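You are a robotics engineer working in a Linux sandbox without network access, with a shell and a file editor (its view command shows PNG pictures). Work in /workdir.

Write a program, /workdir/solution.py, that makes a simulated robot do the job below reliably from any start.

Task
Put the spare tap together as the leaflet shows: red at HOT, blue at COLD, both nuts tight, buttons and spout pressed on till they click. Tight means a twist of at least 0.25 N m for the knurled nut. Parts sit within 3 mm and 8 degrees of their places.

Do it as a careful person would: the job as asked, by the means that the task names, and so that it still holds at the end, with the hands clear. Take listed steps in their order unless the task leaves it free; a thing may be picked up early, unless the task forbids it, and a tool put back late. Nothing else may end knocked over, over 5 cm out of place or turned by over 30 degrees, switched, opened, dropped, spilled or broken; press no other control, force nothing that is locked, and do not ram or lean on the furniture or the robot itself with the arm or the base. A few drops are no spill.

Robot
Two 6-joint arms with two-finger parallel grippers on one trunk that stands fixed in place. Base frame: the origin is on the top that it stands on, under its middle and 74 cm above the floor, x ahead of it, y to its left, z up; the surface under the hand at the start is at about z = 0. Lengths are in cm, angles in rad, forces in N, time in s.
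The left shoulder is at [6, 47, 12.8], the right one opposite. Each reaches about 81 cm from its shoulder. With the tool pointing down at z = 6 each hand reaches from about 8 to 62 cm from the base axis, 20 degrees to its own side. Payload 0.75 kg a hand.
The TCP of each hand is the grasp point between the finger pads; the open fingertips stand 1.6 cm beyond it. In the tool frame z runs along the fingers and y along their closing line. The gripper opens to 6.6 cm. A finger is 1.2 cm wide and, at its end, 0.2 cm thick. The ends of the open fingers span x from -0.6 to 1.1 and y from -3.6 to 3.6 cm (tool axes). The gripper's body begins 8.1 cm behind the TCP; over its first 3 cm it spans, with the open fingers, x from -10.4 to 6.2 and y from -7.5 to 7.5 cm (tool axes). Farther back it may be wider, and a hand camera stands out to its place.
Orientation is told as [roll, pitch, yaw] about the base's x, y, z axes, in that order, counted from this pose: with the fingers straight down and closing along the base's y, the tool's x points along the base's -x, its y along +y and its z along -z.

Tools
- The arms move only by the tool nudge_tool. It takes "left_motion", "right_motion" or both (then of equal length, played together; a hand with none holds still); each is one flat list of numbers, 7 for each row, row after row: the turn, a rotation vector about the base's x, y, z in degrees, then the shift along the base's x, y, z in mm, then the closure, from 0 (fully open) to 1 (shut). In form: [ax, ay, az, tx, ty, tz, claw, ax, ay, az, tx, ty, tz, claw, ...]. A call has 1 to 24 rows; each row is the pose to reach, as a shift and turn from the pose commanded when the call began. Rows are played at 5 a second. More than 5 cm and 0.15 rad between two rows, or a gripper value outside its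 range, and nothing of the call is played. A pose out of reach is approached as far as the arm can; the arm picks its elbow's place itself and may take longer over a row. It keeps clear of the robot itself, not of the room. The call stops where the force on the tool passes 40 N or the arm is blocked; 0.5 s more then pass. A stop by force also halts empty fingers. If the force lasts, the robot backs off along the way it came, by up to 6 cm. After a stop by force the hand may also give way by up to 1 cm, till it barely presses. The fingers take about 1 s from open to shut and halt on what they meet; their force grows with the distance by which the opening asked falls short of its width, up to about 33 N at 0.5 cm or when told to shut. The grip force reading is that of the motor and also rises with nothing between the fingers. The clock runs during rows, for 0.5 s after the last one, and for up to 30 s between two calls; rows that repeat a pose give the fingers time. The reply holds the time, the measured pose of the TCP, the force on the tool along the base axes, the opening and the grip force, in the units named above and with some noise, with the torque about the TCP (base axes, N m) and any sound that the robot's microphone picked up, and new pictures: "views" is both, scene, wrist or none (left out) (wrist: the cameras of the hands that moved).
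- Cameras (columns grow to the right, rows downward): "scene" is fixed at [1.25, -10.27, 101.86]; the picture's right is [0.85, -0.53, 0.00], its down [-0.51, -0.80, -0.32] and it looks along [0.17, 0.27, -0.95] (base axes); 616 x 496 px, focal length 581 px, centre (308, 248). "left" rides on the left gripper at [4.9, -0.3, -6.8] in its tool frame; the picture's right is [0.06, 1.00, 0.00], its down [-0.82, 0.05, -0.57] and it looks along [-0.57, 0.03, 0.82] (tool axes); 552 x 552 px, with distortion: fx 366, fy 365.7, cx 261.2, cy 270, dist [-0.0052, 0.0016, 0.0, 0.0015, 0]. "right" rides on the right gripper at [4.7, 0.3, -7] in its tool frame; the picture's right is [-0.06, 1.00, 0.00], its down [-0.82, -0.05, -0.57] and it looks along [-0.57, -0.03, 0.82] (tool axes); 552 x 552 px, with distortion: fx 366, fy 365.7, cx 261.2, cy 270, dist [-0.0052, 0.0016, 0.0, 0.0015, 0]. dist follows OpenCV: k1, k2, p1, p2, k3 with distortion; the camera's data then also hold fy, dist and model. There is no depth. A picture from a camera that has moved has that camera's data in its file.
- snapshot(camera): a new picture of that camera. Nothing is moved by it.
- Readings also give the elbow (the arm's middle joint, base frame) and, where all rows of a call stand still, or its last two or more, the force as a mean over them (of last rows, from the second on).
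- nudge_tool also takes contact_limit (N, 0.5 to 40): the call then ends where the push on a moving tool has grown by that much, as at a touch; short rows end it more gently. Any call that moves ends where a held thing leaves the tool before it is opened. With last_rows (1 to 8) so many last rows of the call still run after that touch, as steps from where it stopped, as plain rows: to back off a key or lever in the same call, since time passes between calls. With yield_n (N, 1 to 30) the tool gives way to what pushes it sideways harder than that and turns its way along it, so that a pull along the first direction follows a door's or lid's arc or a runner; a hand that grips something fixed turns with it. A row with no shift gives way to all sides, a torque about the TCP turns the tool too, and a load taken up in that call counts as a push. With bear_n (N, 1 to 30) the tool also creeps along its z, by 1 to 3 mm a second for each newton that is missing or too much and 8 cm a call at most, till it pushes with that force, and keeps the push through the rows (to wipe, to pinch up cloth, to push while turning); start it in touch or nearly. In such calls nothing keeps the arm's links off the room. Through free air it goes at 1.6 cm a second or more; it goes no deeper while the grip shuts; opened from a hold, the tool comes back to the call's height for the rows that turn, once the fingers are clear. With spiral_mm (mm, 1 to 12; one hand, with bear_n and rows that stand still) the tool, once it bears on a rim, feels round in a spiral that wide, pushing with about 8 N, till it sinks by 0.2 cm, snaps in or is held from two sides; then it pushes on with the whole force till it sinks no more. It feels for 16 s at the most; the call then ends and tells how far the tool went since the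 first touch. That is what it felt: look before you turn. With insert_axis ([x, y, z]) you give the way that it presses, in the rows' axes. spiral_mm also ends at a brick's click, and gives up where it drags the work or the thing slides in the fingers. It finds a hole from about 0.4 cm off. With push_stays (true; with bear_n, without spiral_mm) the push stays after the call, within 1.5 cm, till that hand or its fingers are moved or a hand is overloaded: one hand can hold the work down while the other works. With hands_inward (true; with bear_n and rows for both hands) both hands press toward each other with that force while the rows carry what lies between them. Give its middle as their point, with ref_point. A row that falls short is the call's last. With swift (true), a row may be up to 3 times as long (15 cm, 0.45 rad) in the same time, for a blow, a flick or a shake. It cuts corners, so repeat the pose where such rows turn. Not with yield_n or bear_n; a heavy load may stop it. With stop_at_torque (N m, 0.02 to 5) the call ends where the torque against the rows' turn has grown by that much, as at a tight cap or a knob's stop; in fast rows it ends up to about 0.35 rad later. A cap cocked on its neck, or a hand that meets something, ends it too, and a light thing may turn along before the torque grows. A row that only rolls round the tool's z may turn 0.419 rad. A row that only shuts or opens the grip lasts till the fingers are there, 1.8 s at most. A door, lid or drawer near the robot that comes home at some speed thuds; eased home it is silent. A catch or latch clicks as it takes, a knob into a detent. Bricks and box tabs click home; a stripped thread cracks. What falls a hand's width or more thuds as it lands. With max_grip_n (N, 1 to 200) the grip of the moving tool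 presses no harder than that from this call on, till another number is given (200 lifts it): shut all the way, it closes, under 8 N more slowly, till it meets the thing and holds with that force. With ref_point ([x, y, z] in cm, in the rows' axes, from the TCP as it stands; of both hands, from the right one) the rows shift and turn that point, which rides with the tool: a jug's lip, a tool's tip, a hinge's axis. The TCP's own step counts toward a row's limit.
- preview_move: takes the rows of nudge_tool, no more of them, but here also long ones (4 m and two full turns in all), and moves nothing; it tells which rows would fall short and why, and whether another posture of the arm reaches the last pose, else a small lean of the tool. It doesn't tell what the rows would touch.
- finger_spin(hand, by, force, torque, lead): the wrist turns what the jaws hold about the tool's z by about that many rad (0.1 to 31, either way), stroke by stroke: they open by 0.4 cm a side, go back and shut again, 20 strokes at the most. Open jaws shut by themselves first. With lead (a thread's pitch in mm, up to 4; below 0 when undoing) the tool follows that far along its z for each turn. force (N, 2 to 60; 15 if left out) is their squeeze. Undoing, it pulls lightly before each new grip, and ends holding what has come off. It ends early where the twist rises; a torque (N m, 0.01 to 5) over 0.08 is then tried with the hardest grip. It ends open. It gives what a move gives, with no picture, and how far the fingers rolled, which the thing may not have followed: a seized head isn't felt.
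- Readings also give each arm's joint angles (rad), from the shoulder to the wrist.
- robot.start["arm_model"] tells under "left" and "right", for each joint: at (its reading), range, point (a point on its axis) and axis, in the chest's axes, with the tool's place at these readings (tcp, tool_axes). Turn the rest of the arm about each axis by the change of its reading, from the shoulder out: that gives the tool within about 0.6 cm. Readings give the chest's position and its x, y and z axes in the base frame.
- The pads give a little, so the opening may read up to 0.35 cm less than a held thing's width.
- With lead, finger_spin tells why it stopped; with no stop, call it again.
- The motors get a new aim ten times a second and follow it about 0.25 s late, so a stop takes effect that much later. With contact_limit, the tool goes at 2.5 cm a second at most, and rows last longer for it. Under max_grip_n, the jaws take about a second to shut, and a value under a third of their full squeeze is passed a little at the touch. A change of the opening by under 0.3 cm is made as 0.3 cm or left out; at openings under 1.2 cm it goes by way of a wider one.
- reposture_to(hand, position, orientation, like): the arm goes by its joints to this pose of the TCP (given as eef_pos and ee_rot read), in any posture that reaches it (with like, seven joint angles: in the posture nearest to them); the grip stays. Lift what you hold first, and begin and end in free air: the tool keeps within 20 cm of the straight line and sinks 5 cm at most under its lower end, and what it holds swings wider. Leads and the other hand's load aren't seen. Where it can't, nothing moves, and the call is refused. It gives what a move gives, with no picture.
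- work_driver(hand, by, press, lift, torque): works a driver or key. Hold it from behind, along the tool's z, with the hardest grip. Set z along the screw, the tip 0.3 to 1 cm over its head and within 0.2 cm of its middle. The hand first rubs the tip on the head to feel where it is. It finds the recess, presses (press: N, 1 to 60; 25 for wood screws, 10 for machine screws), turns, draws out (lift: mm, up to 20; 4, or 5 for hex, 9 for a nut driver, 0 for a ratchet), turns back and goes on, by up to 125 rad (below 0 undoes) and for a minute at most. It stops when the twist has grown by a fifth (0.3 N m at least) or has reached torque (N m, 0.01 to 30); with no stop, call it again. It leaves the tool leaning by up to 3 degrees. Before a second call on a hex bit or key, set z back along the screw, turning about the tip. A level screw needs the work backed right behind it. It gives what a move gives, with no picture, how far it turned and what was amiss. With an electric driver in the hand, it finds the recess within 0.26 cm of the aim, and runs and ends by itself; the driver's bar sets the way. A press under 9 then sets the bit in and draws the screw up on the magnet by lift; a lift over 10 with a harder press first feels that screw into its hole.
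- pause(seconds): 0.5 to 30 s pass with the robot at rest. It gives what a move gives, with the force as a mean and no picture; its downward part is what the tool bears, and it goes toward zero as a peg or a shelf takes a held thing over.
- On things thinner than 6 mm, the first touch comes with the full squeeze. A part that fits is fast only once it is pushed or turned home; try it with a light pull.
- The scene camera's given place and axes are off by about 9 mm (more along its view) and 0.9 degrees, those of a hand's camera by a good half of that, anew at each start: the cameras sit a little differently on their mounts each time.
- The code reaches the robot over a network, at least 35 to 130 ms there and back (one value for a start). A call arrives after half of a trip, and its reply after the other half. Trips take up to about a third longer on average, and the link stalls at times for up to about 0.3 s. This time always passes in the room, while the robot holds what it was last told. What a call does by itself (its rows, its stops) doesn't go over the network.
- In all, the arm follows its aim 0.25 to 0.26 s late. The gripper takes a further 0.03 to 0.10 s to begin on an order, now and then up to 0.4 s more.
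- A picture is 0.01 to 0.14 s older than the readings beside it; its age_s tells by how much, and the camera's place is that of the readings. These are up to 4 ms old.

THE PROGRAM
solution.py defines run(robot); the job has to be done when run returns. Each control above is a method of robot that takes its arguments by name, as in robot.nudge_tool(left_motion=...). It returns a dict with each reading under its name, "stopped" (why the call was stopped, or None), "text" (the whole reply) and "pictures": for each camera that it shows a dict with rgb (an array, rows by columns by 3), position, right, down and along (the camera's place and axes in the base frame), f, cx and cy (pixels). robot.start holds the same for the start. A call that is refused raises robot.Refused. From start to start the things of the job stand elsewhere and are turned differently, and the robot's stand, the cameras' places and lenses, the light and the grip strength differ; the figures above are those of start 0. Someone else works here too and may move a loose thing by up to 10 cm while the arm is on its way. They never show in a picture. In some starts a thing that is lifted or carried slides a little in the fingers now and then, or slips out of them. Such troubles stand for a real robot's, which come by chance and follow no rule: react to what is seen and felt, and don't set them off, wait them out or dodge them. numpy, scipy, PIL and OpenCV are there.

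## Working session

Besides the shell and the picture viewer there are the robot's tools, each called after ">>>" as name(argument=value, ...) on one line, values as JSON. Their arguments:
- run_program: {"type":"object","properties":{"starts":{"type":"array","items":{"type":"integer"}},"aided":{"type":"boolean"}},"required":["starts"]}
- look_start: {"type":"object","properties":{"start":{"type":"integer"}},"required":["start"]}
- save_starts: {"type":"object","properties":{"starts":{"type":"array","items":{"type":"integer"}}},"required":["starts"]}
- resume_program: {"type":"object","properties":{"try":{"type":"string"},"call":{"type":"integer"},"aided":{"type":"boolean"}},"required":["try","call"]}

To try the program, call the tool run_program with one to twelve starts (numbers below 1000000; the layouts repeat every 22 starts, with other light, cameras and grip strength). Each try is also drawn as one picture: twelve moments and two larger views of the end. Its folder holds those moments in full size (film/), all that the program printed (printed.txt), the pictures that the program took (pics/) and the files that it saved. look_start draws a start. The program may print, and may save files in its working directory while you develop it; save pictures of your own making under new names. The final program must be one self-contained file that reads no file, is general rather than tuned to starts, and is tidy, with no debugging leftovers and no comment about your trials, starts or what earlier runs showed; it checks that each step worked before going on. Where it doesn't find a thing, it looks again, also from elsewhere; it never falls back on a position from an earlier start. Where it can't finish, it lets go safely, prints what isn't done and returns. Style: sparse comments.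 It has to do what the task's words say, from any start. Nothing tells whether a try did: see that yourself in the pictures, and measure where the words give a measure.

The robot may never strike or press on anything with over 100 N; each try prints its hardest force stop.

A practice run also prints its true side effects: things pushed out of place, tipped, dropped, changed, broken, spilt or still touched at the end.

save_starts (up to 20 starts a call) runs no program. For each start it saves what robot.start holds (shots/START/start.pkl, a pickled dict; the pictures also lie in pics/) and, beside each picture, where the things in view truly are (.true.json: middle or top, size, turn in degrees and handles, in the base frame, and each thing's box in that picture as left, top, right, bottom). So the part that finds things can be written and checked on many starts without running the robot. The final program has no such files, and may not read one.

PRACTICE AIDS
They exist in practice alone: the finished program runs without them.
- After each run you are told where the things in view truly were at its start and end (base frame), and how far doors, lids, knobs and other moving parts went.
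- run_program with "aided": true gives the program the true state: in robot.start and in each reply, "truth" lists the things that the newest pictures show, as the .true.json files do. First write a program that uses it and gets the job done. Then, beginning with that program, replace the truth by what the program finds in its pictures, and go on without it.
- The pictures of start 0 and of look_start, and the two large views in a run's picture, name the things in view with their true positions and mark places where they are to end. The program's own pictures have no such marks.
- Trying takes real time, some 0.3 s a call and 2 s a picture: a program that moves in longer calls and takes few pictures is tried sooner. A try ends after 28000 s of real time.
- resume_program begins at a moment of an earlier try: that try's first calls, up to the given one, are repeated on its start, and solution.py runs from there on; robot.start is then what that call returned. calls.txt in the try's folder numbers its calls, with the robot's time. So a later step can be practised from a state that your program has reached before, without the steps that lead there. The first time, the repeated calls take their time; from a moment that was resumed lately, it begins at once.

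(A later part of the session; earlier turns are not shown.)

```bash
cd /workdir; cat dev/src/i_job.py
```

```text
# ---------------------------------------------------------------- handling

class Handler(Mover):
    """Takes parts up and puts them down."""

    def __init__(self, robot):
        super().__init__(robot)
        self.shunned = []

    def loose(self, *kinds):
        return [t for t in self.world.things if t.kind in kinds and t.parent is None]

    @staticmethod
    def slip(held, scale=1.0):
        """How a part may sit differently between the fingers than it is thought to."""
        A, root = adjoint(inv(held) @ pose(PINCH)), np.sqrt(scale)
        return A @ spread([0.08 * scale, 0.03 * root, 0.08 * scale], [0.7 * root, 2.0 * scale, 0.7 * root]) @ A.T

    def mistrust(self, kind):
        """From now on, parts of this kind are not taken to stand upright till they have been examined."""
        if kind not in self.world.fallen:
            self.world.fallen.append(kind)
            for thing in self.loose(kind):
                thing.fresh = True

    def locate(self, kind):
        """The loose parts of a kind, after searching for them and for anything that has been dropped."""
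        world = self.world
        for _ in range(3):
            for fallen in world.fallen:
                self.find_fallen(fallen)
            if kind not in world.fallen and not self.search(lambda: self.loose(kind)):
                self.mistrust(kind)
            parts = [t for t in self.loose(kind) if not (t.fresh and kind in world.fallen)]
            if parts:
                return parts
        raise Trouble("the " + kind.name + " was not found")

    def still_there(self, thing, arm, O):
        """Look at a part that is about to be taken. Returns it, as it may have been found anew."""
        view = self.look(arm)
        for found in self.loose(thing.kind):
            unchecked = found is thing and found.kind is SPOUT and found.visible < 0.6 and found.bare < 0.2
            if (found.seen_in is view or unchecked) and norm(found.middle() - apply(O, thing.model.centre)) < 0.7:
                poses = thing.kind.variants(found.pose())
                moved = [np.abs(apply(V, thing.model.corners) - apply(O, thing.model.corners)).max() for V in poses]
                if min(moved) < 0.9:
                    if np.argmin(moved):
                        found.attach(None, poses[np.argmin(moved)], found.play())
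                    return found
        if thing in self.world.things and thing.seen_in is not view:
            self.shunned.append((arm, O @ arm.grip.T))
            self.world.lose(thing)
        raise Trouble("the " + thing.kind.name + " is not where it was")

    def pick(self, thing, arm, grip):
        O, arm.grip = thing.pose(), grip
        arm.claw = 1 - max(grip.opening, 4.5) / FULL_GAP
        above = [arm.eased(backed(O @ grip.T, d)) for d in (9, 7.5, 6, 4.5)]
        self.travel(arm, next((T for T in above if arm.slack(T) > 0), above[-1]))
        thing = self.still_there(thing, arm, O)
        arm.claw = 1 - grip.opening / FULL_GAP
        near = apply(inv(grip.T), thing.model.corners)
        top = near[norm(near[:, :2], axis=1) < 4, 2].min(initial=0.6)
        arm.glide(arm.eased(backed(thing.pose() @ grip.T, np.clip(2.2 - top, 2.0, 4.5))))
        thing = self.still_there(thing, arm, O)
        T = thing.pose() @ grip.T
        if Planner(self, thing).strain(arm, T, grip) == np.inf:
            raise Trouble("there is no room to take the " + thing.kind.name)
        arm.settle(arm.eased(backed(T, np.clip(2.0 - top, 1.8, 4.3))), side=0.1, height=0.4, degrees=1.2, tries=5)
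        arm.glide(backed(T, 0.35), 1.0)
        miss = arm.settle(T, side=0.06, height=0.08, degrees=1.0, tries=6)
        note("pick", thing.kind.name, arm.hand, untwist(inv(T) @ arm.pose()) * [10, 10, 10, 57, 57, 57], arm.force)  #D
        if miss > 0.3:
            self.shunned.append((arm, T))
            raise Trouble("the fingers did not get round the " + thing.kind.name)
        seen = inv(arm.pose()) @ thing.pose()
        arm.set_gap(0, rows=7)
        note("gap", arm.gap, arm.reply[arm.hand + "_finger_force"])  #D
        if abs(arm.gap - grip.width + 0.1) > 0.4:
            self.shunned.append((arm, T))
            raise Trouble("the " + thing.kind.name + " was not gripped")
        held = inv(grip.T)
        held[[0, 2], 3] = seen[[0, 2], 3]
        thing.attach(arm, arm.pose() @ held, self.slip(held))
        arm.held, arm.held_well = thing, True
        self.lift(arm)
        if thing.kind is SPOUT:
            arm.held_well = self.look_holding(arm) and norm(apply(thing.local @ grip.T, PINCH) - PINCH) < 0.45

    def lift(self, arm):
        """Raise a part off the table, first drawing it out from under whatever hangs over it."""
        T, obstacles = arm.pose(), self.world.obstacles()
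        cloud = apply(T, self.cloud(arm))
        wanted = min(clearance(cloud, obstacles), 0.5) - 0.15
        steps = [far * rot(EZ * rad(yaw))[:, 0] for far in (0, 1, 2, 3, 4.5) for yaw in range(0, 360 if far else 1, 30)]
        for step in steps:
            way = [*np.linspace(0, step, 4), *np.linspace(step, step + 4.5 * EZ, 7)]
            if arm.slack(shifted(T, step)) > -0.02 and all(clearance(cloud + d, obstacles) > wanted for d in way):
                if step.any():
                    note("drawn out", step)  #D
                    arm.glide(shifted(T, 1.15 * step + 0.2 * EZ), 0.7)
                break
        if arm.toil(arm.q) > arm.STRENGTH:
            return arm.follow([arm.curled(0.15, 0)])
        arm.glide(arm.eased(shifted(arm.pose(), 2.5 * EZ)), 1.0)
        up = arm.eased(shifted(arm.pose(), 2 * EZ))
        arm.glide(up if arm.slack(up) > 0 else backed(arm.pose(), 2))

    def check_hold(self, arm):
        thing = arm.held
        if thing and arm.gap < 0.25:
            arm.held = None
            self.world.unseen = norm((self.world.cells - thing.middle())[:, :2], axis=1) < 20
            self.world.lose(thing)
            self.mistrust(thing.kind)
            raise Trouble("the " + thing.kind.name + " slipped out")

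    def refind_held(self, arm, view, before):
        """Try the places to which a part may have swung about the fingertips or slid down between them."""
        thing, others, down = arm.held, self.world.bodies(arm, [arm.held]), -arm.pose()[2, :3]

        def tried(local, scale, reaches):
            found = fit(view, thing.model, inv(arm.mount) @ local, self.slip(local, scale), others, reaches, detail=16)
            move = arm.mount @ found.T @ inv(before)
            slide = apply(move, PINCH) - PINCH
            unlikely = (angle(move, np.eye(4)) / 170) ** 2 + min(0.5 * norm(slide - max(slide @ down, 0) * down), 0.25)
            return found.quality * found.amount * (1 - unlikely), found

        plain, unmoved = max((tried(local, 0.7, (5, 3)) for local in (before, thing.local)), key=lambda f: f[0])
        slides = [drop * down + aside * EX for aside in (0, -0.6, 0.6) for drop in (0, 0.7, 1.4)] + [-0.6 * down]
        starts = [pose(PINCH + slide) @ turn(EY, swing) @ pose(-PINCH) @ before @ turn(EZ, yaw)
                  for swing in range(-90, 91, 15) for slide in (slides if abs(swing) < 35 else slides[:3])
                  for yaw in ((0, 90) if thing.kind in CARTRIDGES else (0,))]
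        merit, found = max((tried(local, 5, (24, 12, 6, 4)) for local in starts), key=lambda f: f[0])
        note("refind", "best %.0f q %.2f plain %.0f q %.2f" % (merit, found.quality, plain, unmoved.quality))  #D
        found, doubt = (found, 2.0) if merit > 1.12 * plain + 5 else (unmoved, 0.5)
        thing.seen_in = None
        if found.quality > (0.4 if found is unmoved else 0.55) and found.amount > 8:
            thing.attach(arm, arm.camera() @ found.T, self.slip(arm.mount @ found.T, doubt))
            self.world.absorb(thing, arm, found)
            thing.seen_in, thing.quality = view, found.quality

    def look_holding(self, arm):
        """Update where the held part sits between the fingers. False if it cannot be made out."""
        self.check_hold(arm)
        thing, before = arm.held, arm.held.local
        self.world.kalman.loosen(thing.slot, self.slip(before, 0.45))
        view = self.look(arm, False)
        self.check_hold(arm)
        if thing.seen_in is not view or thing.quality < 0.77:
            self.refind_held(arm, view, before)
        note("held", thing.seen_in is view, untwist(pose(-PINCH) @ thing.local @ arm.grip.T @ pose(PINCH)) * [10, 10, 10, 57, 57, 57], arm.gap, "q %.2f" % thing.quality)  #D
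        return thing.seen_in is view

    def tool_for(self, arm, O):
        return O @ inv(arm.held.local)

    def check_room(self, arm, O, rise=1.5):
        planner = Planner(self, arm.held)
        if planner.strain(arm, self.tool_for(arm, O), planner.as_held(arm), rise, 0.1) == np.inf:
            raise Trouble("the " + arm.held.kind.name + " has moved in the fingers")

    def release(self, arm, parent, O, cov):
        thing, arm.held = arm.held, None
        arm.relax()
        thing.attach(parent, O, cov)
        arm.set_gap(arm.grip.opening)

    def withdraw(self, arm, by=4.5):
        arm.glide(arm.eased(backed(arm.pose(), 1.5)), 1.0)
        for T in (arm.eased(backed(arm.pose(), d)) for d in (by, by - 1.5, by - 3)):
            if arm.slack(T) > 0:
                return arm.glide(T)

    def set_down(self, arm, O):
        thing = arm.held
        above = [arm.eased(shifted(self.tool_for(arm, O), h * EZ)) for h in (4, 3, 2, 1.5)]
        self.travel(arm, next((T for T in above if arm.slack(T) > 0), above[-1]))
        seen = self.look_holding(arm)
        self.check_room(arm, O)
        if seen:
            arm.glide(shifted(self.tool_for(arm, O), 0.6 * EZ))
            arm.settle(shifted(self.tool_for(arm, O), 0.4 * EZ), side=0.3, degrees=1.0, tries=3)
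        O = shifted(O, (thing.pose() - O)[:3, 3] * [1, 1, 0])
        arm.lower(self.tool_for(arm, O), 3, 0.3, 0.25)
        self.check_hold(arm)
        self.release(arm, None, O, spread([0.2, 0.2, 0.02], [0.3, 0.3, 3], O) + thing.play() * (thing.kind is SPOUT))
        if thing.askew or thing.kind is not SPOUT and tilt(O) > 5:
            thing.fresh = thing.askew = True
            self.mistrust(thing.kind)
        self.withdraw(arm)
        self.look(arm)

    def recover(self):
        """Get the hands into free air after something went wrong."""
        for arm in self.arms:
            with suppress(Trouble):
                self.check_hold(arm)
            if arm not in self.parked:
                with suppress(Trouble):
                    if arm.held is None and arm.claw > 0.9 and arm.gap > 0.3:
                        arm.set_gap(arm.gap + 1.0)
                    T, cloud, obstacles = arm.pose(), self.cloud(arm), self.world.obstacles()
                    ways = [shifted(T, d * EZ) if arm.held else backed(T, d) for d in np.arange(0, 12, 1.5)]
                    ways = ways[:1] + [W for W in map(arm.eased, ways[1:]) if arm.slack(W) > min(arm.slack(T), 0) - 0.02]
                    best = np.argmax([round(3 * min(self.room(arm, arm.solve(W), cloud, obstacles), 2.3)) for W in ways])
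                    if best and arm.toil(arm.q) < arm.STRENGTH:
                        arm.glide(ways[best], 1.0)

    def persist(self, attempts, action, *arguments):
        """Try something till it works. Raises the last trouble if it never does."""
        for left in reversed(range(attempts)):
            try:
                return action(*arguments)
            except (Trouble, ValueError, IndexError, cv2.error) as trouble:  # an odd picture can upset the numerics
                note("TROUBLE", trouble, "" if isinstance(trouble, Trouble) else "EXC " + __import__("traceback").format_exc())  #D
                self.recover()
                if not left:
                    raise Trouble(trouble)
                print(f"Trying again because {trouble}.")

    def stand_clear(self, arm):
        if arm.held:
            self.set_down(arm, Planner(self, arm.held).carry(arm, None)[0])
        self.park(arm)


# --------------------------------------------------------------------- job

NUT_HOME, TIGHT = 5.0, 0.25
NUDGES = (0, 0, 0.1, -0.1, 0.18, -0.18)  # along the line of sight, where the camera judges worst


class Job(Handler):
    def __init__(self, robot):
        super().__init__(robot)
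        self.placed, self.stand_places, self.clicks_before = {}, {}, 0

    def clicks(self):
        return sum(arm.clicks for arm in self.arms)

    def clicked(self):
        """Whether the part that was last put on has been heard to snap home."""
        return self.clicks() > self.clicks_before

    def home_of(self, kind, side):
        across = 90 if kind in CARTRIDGES else 0
        return self.deck.pose() @ standing(0, side * SEAT_SPACING, across, LEVEL[kind])

    def looming(self, goal):
        """Loose parts that stand higher than the deck close to a place on it."""
        def distance_to(thing):
            points = apply(thing.pose(), thing.model.skin) - goal[:3, 3] * [1, 1, 0]
            return norm(points[points[:, 2] > DECK_TOP + 2.5, :2], axis=1).min(initial=np.inf)
        return [t for t in self.loose(*LEVEL) if distance_to(t) < 7]

    def next_move(self, thing, goal):
        """The part to move next, this one or one that is in its way, and the plan for it."""
        beside = [t for t in self.loose(*LEVEL) if norm(t.middle() - thing.middle()) < t.model.radius + thing.model.radius + 3]
        beside.sort(key=lambda t: norm(t.middle() - thing.middle()))
        options = [(t, False) for t in self.looming(goal) if t is not thing] + [(thing, False), (thing, True)]
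        for part, cramped in options + [(t, False) for t in beside[1:]]:
            aside = part is not thing
            plan = Planner(self, part, self.shunned).plan(self.home_of(part.kind, 0) if aside else goal, aside, cramped)
            if plan:
                return part, plan
        thing.fresh |= thing.askew
        view = self.look_at(thing.middle(), yaw=self.random.uniform(-180, 180))
        for part in beside:
            if view and part in self.world.things and part.seen_in is not view and not part.askew:
                self.world.lose(part)
        raise Trouble("no grip was found for the " + thing.kind.name)

    def bring(self, kind, side):
        """Get a part into a hand that can put it in its place. Returns the arm and the part's pose at home."""
        for _ in range(9):
            goal = self.home_of(kind, side)
            arm = next((a for a in self.arms if a.held), None)
            if arm:
                end, last = Planner(self, arm.held).carry(arm, goal if arm.held.kind is kind and arm.held_well else None)
            else:
                thing = min(self.locate(kind), key=lambda t: norm(t.middle() - goal[:3, 3]))
                thing, (arm, grip, end, last) = self.next_move(thing, goal)
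                self.pick(thing, arm, grip)
                if not arm.held_well:
                    continue
            if last:
                return arm, inv(self.deck.pose()) @ end
            self.set_down(arm, end)
        raise Trouble("the " + kind.name + " could not be brought into reach")

    def insert(self, arm, home, side):
        thing = arm.held
        kind, rise = thing.kind, ENTRY[thing.kind] - LEVEL[thing.kind]

        def tool(height, nudge=0.0):
            T = self.tool_for(arm, self.deck.pose() @ home @ pose(height * EZ))
            return shifted(T, nudge * unit((T @ arm.mount)[:3, 2] * [1, 1, 0]))

        def miss():
            return inv(self.deck.pose() @ home) @ thing.pose()

        def watch():
            arm.held_well = self.look_holding(arm)
            if not arm.held_well:
                raise Trouble("the " + kind.name + " cannot be made out between the fingers")
            self.check_room(arm, self.deck.pose() @ home, rise)

        aside = unit(tool(0)[:3, 0] * [1, 1, 0])
        options = [shifted(tool(rise + h), aside * d) for h, d in ((3, 4), (2, 3), (3, 0), (2, 0))]
        cloud, obstacles = self.cloud(arm), self.world.obstacles()
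        self.travel(arm, next((T for T in options if arm.slack(T) > 0 and self.room(arm, arm.solve(T), cloud, obstacles) > 1.5),
                              tool(rise + 1.2)))
        watch()
        arm.glide(tool(rise + 1.2))
        above, self.clicks_before = rise, self.clicks()
        for nudge in NUDGES:
            arm.glide(tool(above + 0.5, nudge), 1.0)
            watch()
            arm.settle(tool(above + 0.3, nudge), thing.local[:3, 3], side=0.035, height=0.15, degrees=0.6, tries=9)
            note("entry", kind.name, untwist(miss()) * [10, 10, 10, 57, 57, 57])  #D
            arm.lower(tool(0, nudge), 7 if kind is NUT else 10, 2.0)
            note("lowered", kind.name, untwist(miss()) * [10, 10, 10, 57, 57, 57], arm.force)  #D
            seen = self.look_holding(arm)
            beside, height = norm(miss()[:2, 3]), miss()[2, 3]
            if kind in SEATED and self.clicked():
                height = 0.0
                break
            centred = seen and beside < 0.4 and tilt(miss()) < 7
            if centred and -0.45 < height < SEATED.get(kind, 0.35 if kind in CARTRIDGES else 0.27):
                break
            above = np.clip(height + 0.2, 0.5, rise) if centred else rise
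            arm.glide(shifted(arm.pose(), max(above + 0.3 - height, 0.3) * EZ), 1.0)
        else:
            arm.held_well = False
            raise Trouble("the " + kind.name + " does not go on")
        self.placed[kind, side] = thing
        self.release(arm, self.deck, self.deck.pose() @ home @ pose(height * EZ * (kind in SEATED)), spread(0.05, 1.0))
        self.withdraw(arm, 7)
        self.look(arm)
        note("placed", kind.name, thing.seen_in is self.last_view, untwist(inv(home) @ thing.local) * [10, 10, 10, 57, 57, 57])  #D

    def stance(self, thing, point, tip, leans, gap, cost):
        """The best arm and tool pose that bring a tip of the tool to a point from above."""
        planner, grip, options = Planner(self, thing), Grip((0, 0, 0), gap, 0, 0, 0, 0), []
        for arm, lean in itertools.product(self.arms, leans):
            axis = unit(np.cross(point - arm.chain.shoulder, EZ))
            for yaw in range(0, 360, 10):
                T = pose(point) @ turn(axis, lean) @ turn(EZ, yaw) @ pose(R=DOWN) @ pose(-np.array(tip))
                options.append((cost(arm, T) + 0.6 * lean + (arm in self.parked), arm, T))
        least, best = np.inf, None
        for price, arm, T in sorted(options, key=lambda o: o[0]):
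            if price < least and price + planner.strain(arm, T, grip) < least:
                least, best = price + planner.strain(arm, T, grip), (arm, T)
        if best is None:
            raise Trouble("the " + thing.kind.name + " is out of reach")
        return best

    def wring(self, arm):
        """Turn on in small steps till the twist is well over what makes a nut tight. Returns the twist borne."""
        twists = [0.0]
        while len(twists) < (20 if max(twists) > 0.14 else 6) and arm.aim[5] < arm.chain.high[5] - 0.04:
            arm.play([arm.aim + 0.025 * SPIN] * 2)
            twists.append(arm.twist)
            if min(twists[-2:]) > 1.6 * TIGHT:
                break
        note("twists", twists, arm.gap)  #D
        return max(map(min, zip(twists, twists[1:])), default=0.0)

    def stroke(self, arm):
        """Turn the gripped nut as far as the wrist goes. Returns the most twist that it bore, if it met a stop."""
        arm.relax(sinking=True)
        for _ in range(15):
            if arm.q[5] > arm.chain.high[5] - 0.3:
                break
            stopped = arm.spin(min(arm.chain.high[5] - 0.15 - arm.q[5], 2.8), 0.17)
            note("turned", "%.2f" % arm.q[5], arm.twist, (inv(self.deck.pose()) @ arm.pose())[:3, 3], arm.force, arm.gap)  #D
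            borne = self.wring(arm) if stopped else 0.0
            if borne > 0.17:
                return borne
        return 0.0

    def tighten(self, nut, side):
        point, tip = apply(self.deck.pose(), (0, side * SEAT_SPACING, 5.95)), np.array([0.05, 0, PINCH[2]])
        arm, T = self.stance(nut, point, tip, (0, 1.5, 3, 4.5, 6, 8), 5.4,
                             lambda a, T: 3 * abs(a.solve(T)[5] + 2.75) + 30 * max(0.5 - a.bend(a.solve(T)), 0))
        T = inv(self.deck.pose()) @ T
        arm.claw = 1 - 5.4 / FULL_GAP
        self.travel(arm, backed(self.deck.pose() @ T, 5.5))
        self.look(arm, False)
        arm.glide(backed(self.deck.pose() @ T, 0.4))
        firm = 0
        for count in range(9):
            goal = shifted(self.deck.pose() @ T, -0.1 * min(count, 3) * EZ)
            arm.settle(goal, tip, side=0.06, height=0.1, degrees=1.5, tries=9)
            arm.set_gap(0, rows=7)
            note("nut grip", arm.gap, (inv(self.deck.pose()) @ arm.pose())[:3, 3])  #D
            if abs(arm.gap - 3.9) > 0.3:
                raise Trouble("the nut was not gripped")
            twist = self.stroke(arm)
            if twist:
                arm.play([arm.aim - 0.02 * SPIN])
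            arm.set_gap(5.4)
            firm += (twist > 1.15 * TIGHT) + (twist > 1.4 * TIGHT)
            if firm > 1:
                break
            arm.follow([arm.solve(shifted(goal, 0.5 * EZ))])
        else:
            raise Trouble("the nut does not get tight")
        nut.attach(self.deck, self.deck.pose() @ standing(0, side * SEAT_SPACING, 0, NUT_HOME), spread(0.03, 0.3))
        self.withdraw(arm, 7)

    def press(self, thing):
        """Push a part home with the closed fingertips."""
        top, tip = thing.model.pieces[thing.kind is SPOUT][5][:, 2].max(), np.array([0.35, 0, 1.6])
        arm, T = self.stance(thing, apply(thing.pose(), top * EZ), tip, (0, 6, 12, 20, 30, 40), 0, lambda a, T: 0)
        T = inv(self.deck.pose()) @ T
        arm.claw = 0.4
        self.travel(arm, shifted(self.deck.pose() @ T, 2.5 * EZ))
        self.look(arm, False)
        arm.set_gap(0, rows=6)
        arm.glide(shifted(self.deck.pose() @ T, 0.7 * EZ))
        arm.settle(shifted(self.deck.pose() @ T, 0.5 * EZ), tip, side=0.1, height=0.2, degrees=2, tries=3)
        arm.lower(self.deck.pose() @ T, 30, 5.0, 0.3)
        note("pressed", thing.kind.name, "left %.2f" % (arm.pose() - self.deck.pose() @ T)[2, 3], arm.force, self.clicked())  #D
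        arm.relax()
        arm.glide(shifted(arm.pose(), 2.5 * EZ), 1.0)
        if not self.clicked():
            raise Trouble("the " + thing.kind.name + " did not click")

    def fit_part(self, kind, side):
        if (kind, side) not in self.placed:
            self.insert(*self.bring(kind, side), side)
        thing = self.placed[kind, side]
        if kind is NUT:
            self.tighten(thing, side)
        elif kind in SEATED and not self.clicked():
            self.press(thing)
        thing.fixed = True

    def survey(self):
        self.find_deck()
        self.search(lambda: all(len(self.world.find(kind)) >= kind.count for kind in ON_TABLE))
        for thing in sorted(self.world.things, key=lambda t: t.credit):
            thing.fresh = False
            if thing.kind in STANDS:
                self.stand_places[thing.kind] = thing.pose()

    def find_stand(self, kind):
        place = self.stand_places[kind]

        def near():
            return [t for t in self.world.find(kind) if distance(t.pose(), place) < 25]

        for stand in self.world.find(kind):
            self.world.lose(stand)
        self.look_at(place[:3, 3], 32)
        if not self.search(near, 8):
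            raise Trouble("the " + kind.name + " was not found")
        return min(near(), key=lambda t: distance(t.pose(), place))

    def put_back(self, kind):
        """Return a stand to its place, in case a dropped part has knocked it away."""
        for _ in range(3):
            arm = next((a for a in self.arms if a.held), None)
            stand = arm.held if arm else self.find_stand(kind)
            goal = min(kind.variants(self.stand_places[stand.kind]), key=lambda V: angle(V, stand.pose()))
            note("stand", kind.name, "off %.1f cm %.0f deg" % (distance(goal, stand.pose()), angle(goal, stand.pose())))  #D
            if arm is None:
                if distance(goal, stand.pose()) < 3.5 and angle(goal, stand.pose()) < 20:
                    return
                arm, grip = Planner(self, stand, self.shunned).shift(goal)
                self.pick(stand, arm, grip)
            self.set_down(arm, goal)
        raise Trouble("it does not stay there")


HOT, COLD, MIDDLE = 1, -1, 0
STEPS = [(RED_CARTRIDGE, HOT), (BLUE_CARTRIDGE, COLD), (NUT, HOT), (NUT, COLD), (COVER, HOT), (COVER, COLD),
         (HANDLE, HOT), (HANDLE, COLD), (RED_BUTTON, HOT), (BLUE_BUTTON, COLD), (FLANGE, MIDDLE), (SPOUT, MIDDLE)]


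def run(robot):
    robot = Recorder(robot)  #D
    job, todo = Job(robot), list(STEPS)
    resumed, first = restore(robot)  #D
    if resumed: job, todo = resumed, todo[first:]; job.survey = lambda: job.__dict__.pop("survey"); job.__dict__.setdefault("hot_on_left", 1)  #D
    try:
        job.persist(3, job.survey)
        while todo:
            checkpoint(job, 12 - len(todo))  #D
            if 12 - len(todo) >= int(open("/workdir/dev/N").read()): break  #D
            kind, end = todo[0]
            job.persist(8, job.fit_part, kind, end if job.hot_on_left >= 0 else -end)
            todo.pop(0)
    except Trouble as trouble:
        note("GAVE UP", trouble)  #D
        where = {HOT: " at HOT", COLD: " at COLD", MIDDLE: ""}
        print(f"Stopped because {trouble}. Not done:", ", ".join(kind.name + where[end] for kind, end in todo))
    for kind in job.stand_places if job.world.fallen and not todo else ():
        try:
            job.persist(5, job.put_back, kind)
        except Trouble as trouble:
            print(f"The {kind.name} may not be in its place: {trouble}.")
    for arm in sorted(job.arms, key=lambda a: a in job.parked):
        try:
            job.persist(3, job.stand_clear, arm)
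        except Trouble as trouble:
            print(f"The {arm.hand} hand is not clear: {trouble}.")
    note("cpu", _time.process_time())  #D
```

```bash
cd /workdir; cat dev/src/h_plan.py
```

```text
# ---------------------------------------------------------------- planning

# Height of each part's foot when it is home, and when it first meets what is already on the deck.
LEVEL = {RED_CARTRIDGE: 4.5, BLUE_CARTRIDGE: 4.5, NUT: 5.4, COVER: 4.0, HANDLE: 7.73,
         RED_BUTTON: 10.0, BLUE_BUTTON: 10.0, FLANGE: 4.0, SPOUT: 5.3}
ENTRY = {RED_CARTRIDGE: 6.25, BLUE_CARTRIDGE: 6.25, NUT: 10.75, COVER: 10.75, HANDLE: 10.75,
         RED_BUTTON: 10.75, BLUE_BUTTON: 10.75, FLANGE: 7.7, SPOUT: 7.7}
SEATED = {RED_BUTTON: 0.5, BLUE_BUTTON: 0.5, SPOUT: 1.2}  # how high a push fit may stand before it is pressed


class Grip:
    """A pose of the tool in a part's frame. The fingers close along the part's y, turned by the yaw."""

    def __init__(self, point, width, yaw, lean, cost, spare=1.5):
        self.T = pose(point) @ turn(EZ, yaw) @ pose(R=DOWN) @ turn(EY, lean) @ pose(-PINCH)
        self.width, self.opening, self.cost = width, min(width + spare, FULL_GAP), cost
        self.lean = lean  #D

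    def narrowed(self):
        grip = copy.copy(self)
        grip.opening, grip.cost = self.width + 0.6, self.cost + 3
        return grip


LEANS = (0, -8, 8, -16, 16, -26, 26)
WEAK = 10  # the cost of a grip that only serves to move a part over the table


def spout_grips():
    """From above across its sides; from a side under the neck; and, too weak to fit it with, from a side by the cap."""
    grips = [Grip((-0.8, 0, 7.0), 4.04, yaw, lean, 0.04 * abs(lean)) for yaw in (0, 180) for lean in (*LEANS, -38, 38, -50, 50)]
    heights = {-90: 4.6, -77: 4.5, -64: 4.3, -55: 4.0, -45: 3.7, 38: 3.8, 45: 4.1, 60: 4.5, 75: 4.6, 90: 4.6}
    for side, lean in itertools.product((1, -1), heights):
        near = side * np.sign(lean) * min(2.2 * np.cos(rad(lean)), 1.1)
        grips.append(Grip((0, near, heights[lean]), 4.04, 90 * side, lean, 1.5 * (4.6 - heights[lean])))
        if abs(lean) <= 60:
            grips.append(Grip((0, near, 9.4), 4.38, 90 * side, lean, WEAK, 0.8))
    return [grip for grip in grips if SPOUT.model.clearance(apply(grip.T, PALM)).min() > 1.0]


def grips_of(kind):
    if kind is SPOUT:
        return spout_grips()
    if kind is SPOUT_STAND:
        return [Grip((0, y, 2.4), 1.6, yaw, lean, (lean / 14) ** 2)
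                for y in PEG_PLACES for yaw in range(0, 360, 90) for lean in LEANS]
    if kind is CARTRIDGE_STAND:
        return [Grip((x, 0, 0.85), 4.4, yaw, lean, (lean / 20) ** 2 + abs(x))
                for x in (0, -3.5, 3.5) for yaw in (0, 180) for lean in (*LEANS, -38, 38, -50, 50)]
    height, width = {NUT: (0.8, 3.9), COVER: (1.9, 5.2), HANDLE: (1.3, 4.4), FLANGE: (0.72, 5.4),
                     RED_BUTTON: (0.78, 2.0), BLUE_BUTTON: (0.78, 2.0)}.get(kind, (4.0, 0.76))
    return [Grip((0, 0, height), width, yaw, lean, (lean / 14) ** 2 + (lean != 0))
            for yaw in range(0, 360, 90 if kind.symmetry else 30) for lean in LEANS]


def level_yaw(kind, O):
    """The yaw of a grip that closes level on a part that lies at O."""
    return 0 if kind.symmetry == 90 else np.degrees(np.arctan2(O[2, 1], O[2, 0]))


def righting_grips(kind, O):
    """Grips from all round a part that lies at O, to turn it over by a quarter at a time."""
    usual, top = GRIPS[kind][0], kind.model.corners[:, 2].max()
    height, width = (2.55, 1.3) if kind in CARTRIDGES else (apply(usual.T, PINCH)[2], usual.width)
    ways = list(itertools.product(range(0, 360, 90), (38, 46, 54, 62, 70, 90, 128, 136, 144, 180)))
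    if kind.symmetry != 90:
        ways += [(yaw, lean) for yaw in range(0, 360, 18) if yaw % 90 for lean in (90, 180)]
    return [Grip((0, 0, max(height, 0.8) if lean < 100 else min(height, top - 0.8)), width, level_yaw(kind, O) + yaw,
                 side * lean, WEAK, 1.2)
            for yaw, lean in ways for side in (1, -1) if lean < 100 or kind not in CARTRIDGES]


def cramped_grips(kind, O):
    """Grips for a part that lies on its side against something: a cartridge by its foot, the rest across their faces."""
    if kind in CARTRIDGES:
        return [Grip((0, 0, 0.6), 2.08, level_yaw(kind, O) + yaw, side * lean, WEAK)
                for yaw in (0, 180) for side in (1, -1) for lean in (60, 75, 90, 105, 120)]
    on_edge = pose(kind.model.centre) @ turn(EZ, np.degrees(np.arctan2(O[2, 1], O[2, 0])) - 90) @ turn(EX, -90)
    grips = [Grip((0, 0, 0.3 * kind.size), 2 * kind.model.centre[2], yaw, lean, WEAK) for yaw in (0, 180) for lean in LEANS]
    for grip in grips:
        grip.T = on_edge @ grip.T
    return grips


GRIPS = {kind: grips_of(kind) for kind in ON_TABLE}


class Planner:
    """Chooses the arm and the grip for a part, and stops on the table where no one grip serves at both ends."""

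    def __init__(self, mover, thing, shunned=()):
        self.arms, self.thing, self.kind = mover.arms, thing, thing.kind
        self.obstacles, self.shunned = mover.world.obstacles([thing]), shunned
        self.known, self.clouds = {}, {}
        self.righting = thing.askew and thing.kind is not SPOUT

    def strain(self, arm, T, grip, rise=0.0, leeway=0.0):
        """What it costs to have the tool at T and to get there; infinite where it cannot be done."""
        if T[2, 2] > -0.2:
            return np.inf
        key = (arm, grip.opening, rise, *np.round(T[:3].ravel(), 2) + 0.0)
            self.known[key] = self._strain(arm, T, grip, rise, leeway)

    def _strain(self, arm, T, grip, rise, leeway):
        slack = arm.slack(T)
        if slack >= -0.35 * leeway:
            way = [T, shifted(T, EZ * rise)] if rise else [T, arm.eased(backed(T, 2)), arm.eased(backed(T, 4.5))]
            slack = min(slack, arm.slack(way[-1]))
        if slack < -0.35 * leeway:
            return np.inf
        if grip.opening not in self.clouds:
            self.clouds[grip.opening] = hand_points(grip.opening)[:-len(PALM)]
        room = np.inf
        for W in way:
            fingers, palm = apply(W, self.clouds[grip.opening]), apply(W, PALM)
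            room = min(room, clearance(fingers, self.obstacles), clearance(palm, self.obstacles) - 0.7, palm[:, 2].min() - 0.7)
            if room < 0.12 - 3 * leeway or fingers[:, 2].min() < 0.1 - 3 * leeway:
                return np.inf
        shunned = sum(a is arm and distance(T, S) < 1.5 and angle(T, S) < 12 for a, S in self.shunned)
        q = arm.solve(T)
        effort = arm.effort(q, inv(grip.T)) if self.kind is SPOUT else 0.0
        return (3 * np.exp(-slack / 0.12) + 5 * np.exp(-room / 0.3) + 0.1 * abs(q[5]) + 6 * shunned
                + 4 * np.exp((effort - 0.96) / 0.025))

    def put(self, goal, arm, grip):
        """The cost of putting the part in its place with this grip, and its pose there."""
        if grip.cost >= WEAK:
            return np.inf, goal
        rise = ENTRY[self.kind] - LEVEL[self.kind] + 1.2
        return min(((self.strain(arm, G @ grip.T, grip, rise), G) for G in self.kind.variants(goal)), key=lambda o: o[0])

    def spots(self, count=7):
        """Free places on the table, those in reach of both arms first."""
        size = self.kind.model.radius if self.kind is SPOUT else self.kind.size
        grid = np.array([(x, y, 0.8) for x in np.arange(9, 48, 1.5) for y in np.arange(-36, 37, 1.5)])
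        room = np.min([model.clearance(apply(into, grid), 14) for model, into, _ in self.obstacles], 0) - size
        reach = np.max([norm((grid - arm.chain.shoulder)[:, :2], axis=1) for arm in self.arms], 0)
        merit = np.where(room > 1.5, np.minimum(room, 4.5) - 0.4 * np.maximum(reach - 51, 0), -np.inf)
        chosen = []
        while len(chosen) < count and merit.max() > -np.inf:
            chosen.append(grid[merit.argmax()] * [1, 1, 0])
            merit[norm(grid - chosen[-1], axis=1) < size + 2] = -np.inf
        return chosen

    def stops(self, spot):
        """The poses in which the part may be left at a spot."""
        ways, step = ([*SIDES, TIPPED], 20) if self.kind is SPOUT else ([np.eye(4)], 15)
        if self.righting:
            O = self.thing.pose()
            lying = turn(EY, tilt(O) if self.kind in CARTRIDGES and tilt(O) > 90 else 90)
            ways, step = ways + [lying @ turn(EZ, roll - level_yaw(self.kind, O)) for roll in range(0, 360, 90)], 30
        return [pose(spot) @ turn(EZ, yaw) @ rest for rest in map(self.kind.resting, ways) for yaw in range(0, 360, step)]

    def leave(self, S, arm, grip, leans):
        """The cost of leaving the part to drop into the pose S from one of these leans, and the pose in which it is let go."""
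        for lean in leans:
            W = pose(S[:3, 3] * [1, 1, 0]) @ self.kind.resting(pose(R=S[:3, :3]) @ turn(grip.T[:3, 1], lean)) if lean else S
            cost = self.strain(arm, W @ grip.T, grip) + 0.15 * abs(lean)
            if cost < np.inf:
                return cost, W
        return np.inf, S

    def grips(self, cramped):
        O = self.thing.pose()
        grips = GRIPS[self.kind] + (righting_grips(self.kind, O) if self.righting else [])
        if cramped and self.righting and abs(tilt(O) - 90) < 20:
            grips += cramped_grips(self.kind, O)
        return grips + [grip.narrowed() for grip in grips if cramped]

    def plan(self, goal, aside, cramped):
        """The next move as (arm, grip, the part's pose at its end, whether that is the goal), or None."""
        holds = list(itertools.product(self.arms, self.grips(cramped)))

        def left_at(S, arm, grip):
            _, across, along = (S @ grip.T)[2, :3]
            turning = self.righting and grip.cost >= WEAK and along < -0.3 and abs(across) < 0.2
            return self.leave(S, arm, grip, (0, 11, -11, 19, -19)[:1 + turning * (4 if tilt(S) < 1 else 2)])

        def strains(O):
            return np.array([self.strain(arm, O @ grip.T, grip) for arm, grip in holds])

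        price = np.array([grip.cost for _, grip in holds])
        picks = price + strains(self.thing.pose())
        puts, ends = map(np.array, zip(*(self.put(goal, arm, grip) for arm, grip in holds)))
        k = (picks + puts).argmin()
        least, best = (np.inf, None) if aside else (picks[k] + puts[k], (*holds[k], ends[k], True))
        stops, anyhow = [], 12 if aside else np.inf
        taking = leaving = np.zeros((0, len(holds)))
        for rank, spot in enumerate(self.spots()):
            if picks.min() + 5 + 0.3 * rank + min((price + puts).min(), anyhow) >= least:
                break
            new = self.stops(spot)
            stops += new
            taking = np.vstack([taking, [strains(S) + 0.15 * rank for S in new]])
            leaving = np.vstack([leaving, [[left_at(S, *hold)[0] + 0.15 * rank for hold in holds] for S in new]])
            left = puts
            for _ in range(3 + self.righting):  # so many stops in a row are looked ahead
                via = leaving + 5 + np.minimum((taking + price + left).min(1, keepdims=True), anyhow)
                left = np.minimum(puts, via.min(0))
            row, k = np.unravel_index((picks + via).argmin(), via.shape)
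            if picks[k] + via[row, k] < least:
                least, best = picks[k] + via[row, k], (*holds[k], left_at(stops[row], *holds[k])[1], False)
            if self.righting and least < np.inf and rank:
                break
        note("plan", self.kind.name, self.thing.middle(), np.isfinite(picks).sum(), np.isfinite(puts).sum(), "cost %.1f" % least, best and (best[0].hand, best[1].lean, best[2][:3, 3], round(tilt(best[2])), best[3], self.kind is SPOUT and [round(best[0].effort(best[0].solve(O @ best[1].T), inv(best[1].T)), 2) for O in (self.thing.pose(), best[2])]))  #D
        return best if least < np.inf else None

    def shift(self, goal):
        """The arm and grip that take a stand to a pose on the table; not where the fingers have closed in vain."""
        def cost(hold):
            arm, grip = hold
            T = self.thing.pose() @ grip.T
            missed = sum(distance(T, S) < 2 for _, S in self.shunned)
            return grip.cost + self.strain(arm, T, grip) + self.strain(arm, goal @ grip.T, grip) + 30 * missed

        best = min(itertools.product(self.arms, GRIPS[self.kind]), key=cost)
        if cost(best) == np.inf:
            raise Trouble("no grip was found for the " + self.kind.name)
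        return best

    def as_held(self, arm):
        grip = copy.copy(arm.grip)
        grip.T = inv(self.thing.local)
        return grip

    def carry(self, arm, goal):
        """Where to take a part that is already held, as (its pose there, whether that is the goal)."""
        grip = self.as_held(arm)
        cost, end = (np.inf, None) if goal is None else self.put(goal, arm, grip)
        if cost < np.inf:
            return end, True
        stops = [(rank, S) for rank, spot in enumerate(self.spots()) for S in self.stops(spot)]
        for lean in (0, 15, -15, 30, -30, 45, -45, 70, -70):  # a part that has swung far is left to drop flat
            options = [(rank, *self.leave(S, arm, grip, [lean])) for rank, S in stops]
            _, cost, end = min(options, key=lambda o: o[0] + o[1], default=(0, np.inf, None))
            if cost < np.inf:
                return end, False
        raise Trouble("there is no place to put the " + self.kind.name)
```

```bash
cd /workdir; cat dev/x_chaos.py; ls runs/047_start770047; grep -n "TROUBLE\|GAVE\|chaos\|CHAOS\|drop" runs/047_start770047/log.txt | head -40
```

```text
_pick, _rec, _look = Handler.pick, World.recognise, World.look
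_rng, _last = [], []
def _chaos(self, thing, arm, grip):
    _pick(self, thing, arm, grip)
    if not _rng: _rng.append(np.random.default_rng(int(abs(self.robot.start["left_eef_pos"][0] * 1000 + self.robot.start["right_eef_pos"][1] * 100)) + 1))
    rng = _rng[0]
    if rng.uniform() < 0.25 and not arm.held.askew and arm.held:
        start = arm.pose()
        for _ in range(200):
            to = apply(self.deck.pose(), (0, rng.choice([-10, 0, 10]), 0)) - start[:3, 3]
            T = pose(start[:3, 3] + unit(to * [1, 1, 0]) * rng.uniform(0, 14) + rng.uniform(0, 8) * EZ) @ pose(R=rot(rng.normal(0, .35, 3)) @ start[:3, :3])
            if arm.slack(T) > .05 and self.room(arm, arm.solve(T), self.cloud(arm), self.world.obstacles()) > 1.0 and arm.toil(arm.solve(T)) < .92:
                self.travel(arm, T); break
        note("DROP", arm.held.kind.name, "chaos", arm.held.middle())
        with suppress(Trouble): arm.set_gap(6.6)
        arm.glide(shifted(arm.pose(), 3 * EZ)); arm.set_gap(0, rows=7)
        raise Trouble("chaos")
def _rec2(self, kind, patches):
    _rec(self, kind, patches); note("TRUTH", truth(_last[0].reply, kind.name))
def _look2(self, arm, discover=True):
    _last[:] = [arm]; return _look(self, arm, discover)
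Handler.pick, World.recognise, World.look = _chaos, _rec2, _look2
an
calls.pkl
calls.txt
ck
film
film.png
log.txt
pics
printed.txt
solution.py
states.pkl
256: 98 DROP blue cartridge chaos [17.3  13.67  8.35]
257: 101 TROUBLE chaos 
494: 194 DROP blue cartridge chaos [19.52 -1.6  13.72]
496: 197 TROUBLE chaos 
566: 219 TROUBLE the blue cartridge was not gripped 
588: 234 TROUBLE the blue cartridge was not gripped 
609: 253 TROUBLE the blue cartridge was not gripped 
629: 270 TROUBLE the blue cartridge was not gripped 
650: 282 TROUBLE the blue cartridge was not gripped 
660: 286 TROUBLE the blue cartridge is not where it was 
661: 286 GAVE UP the blue cartridge is not where it was
```

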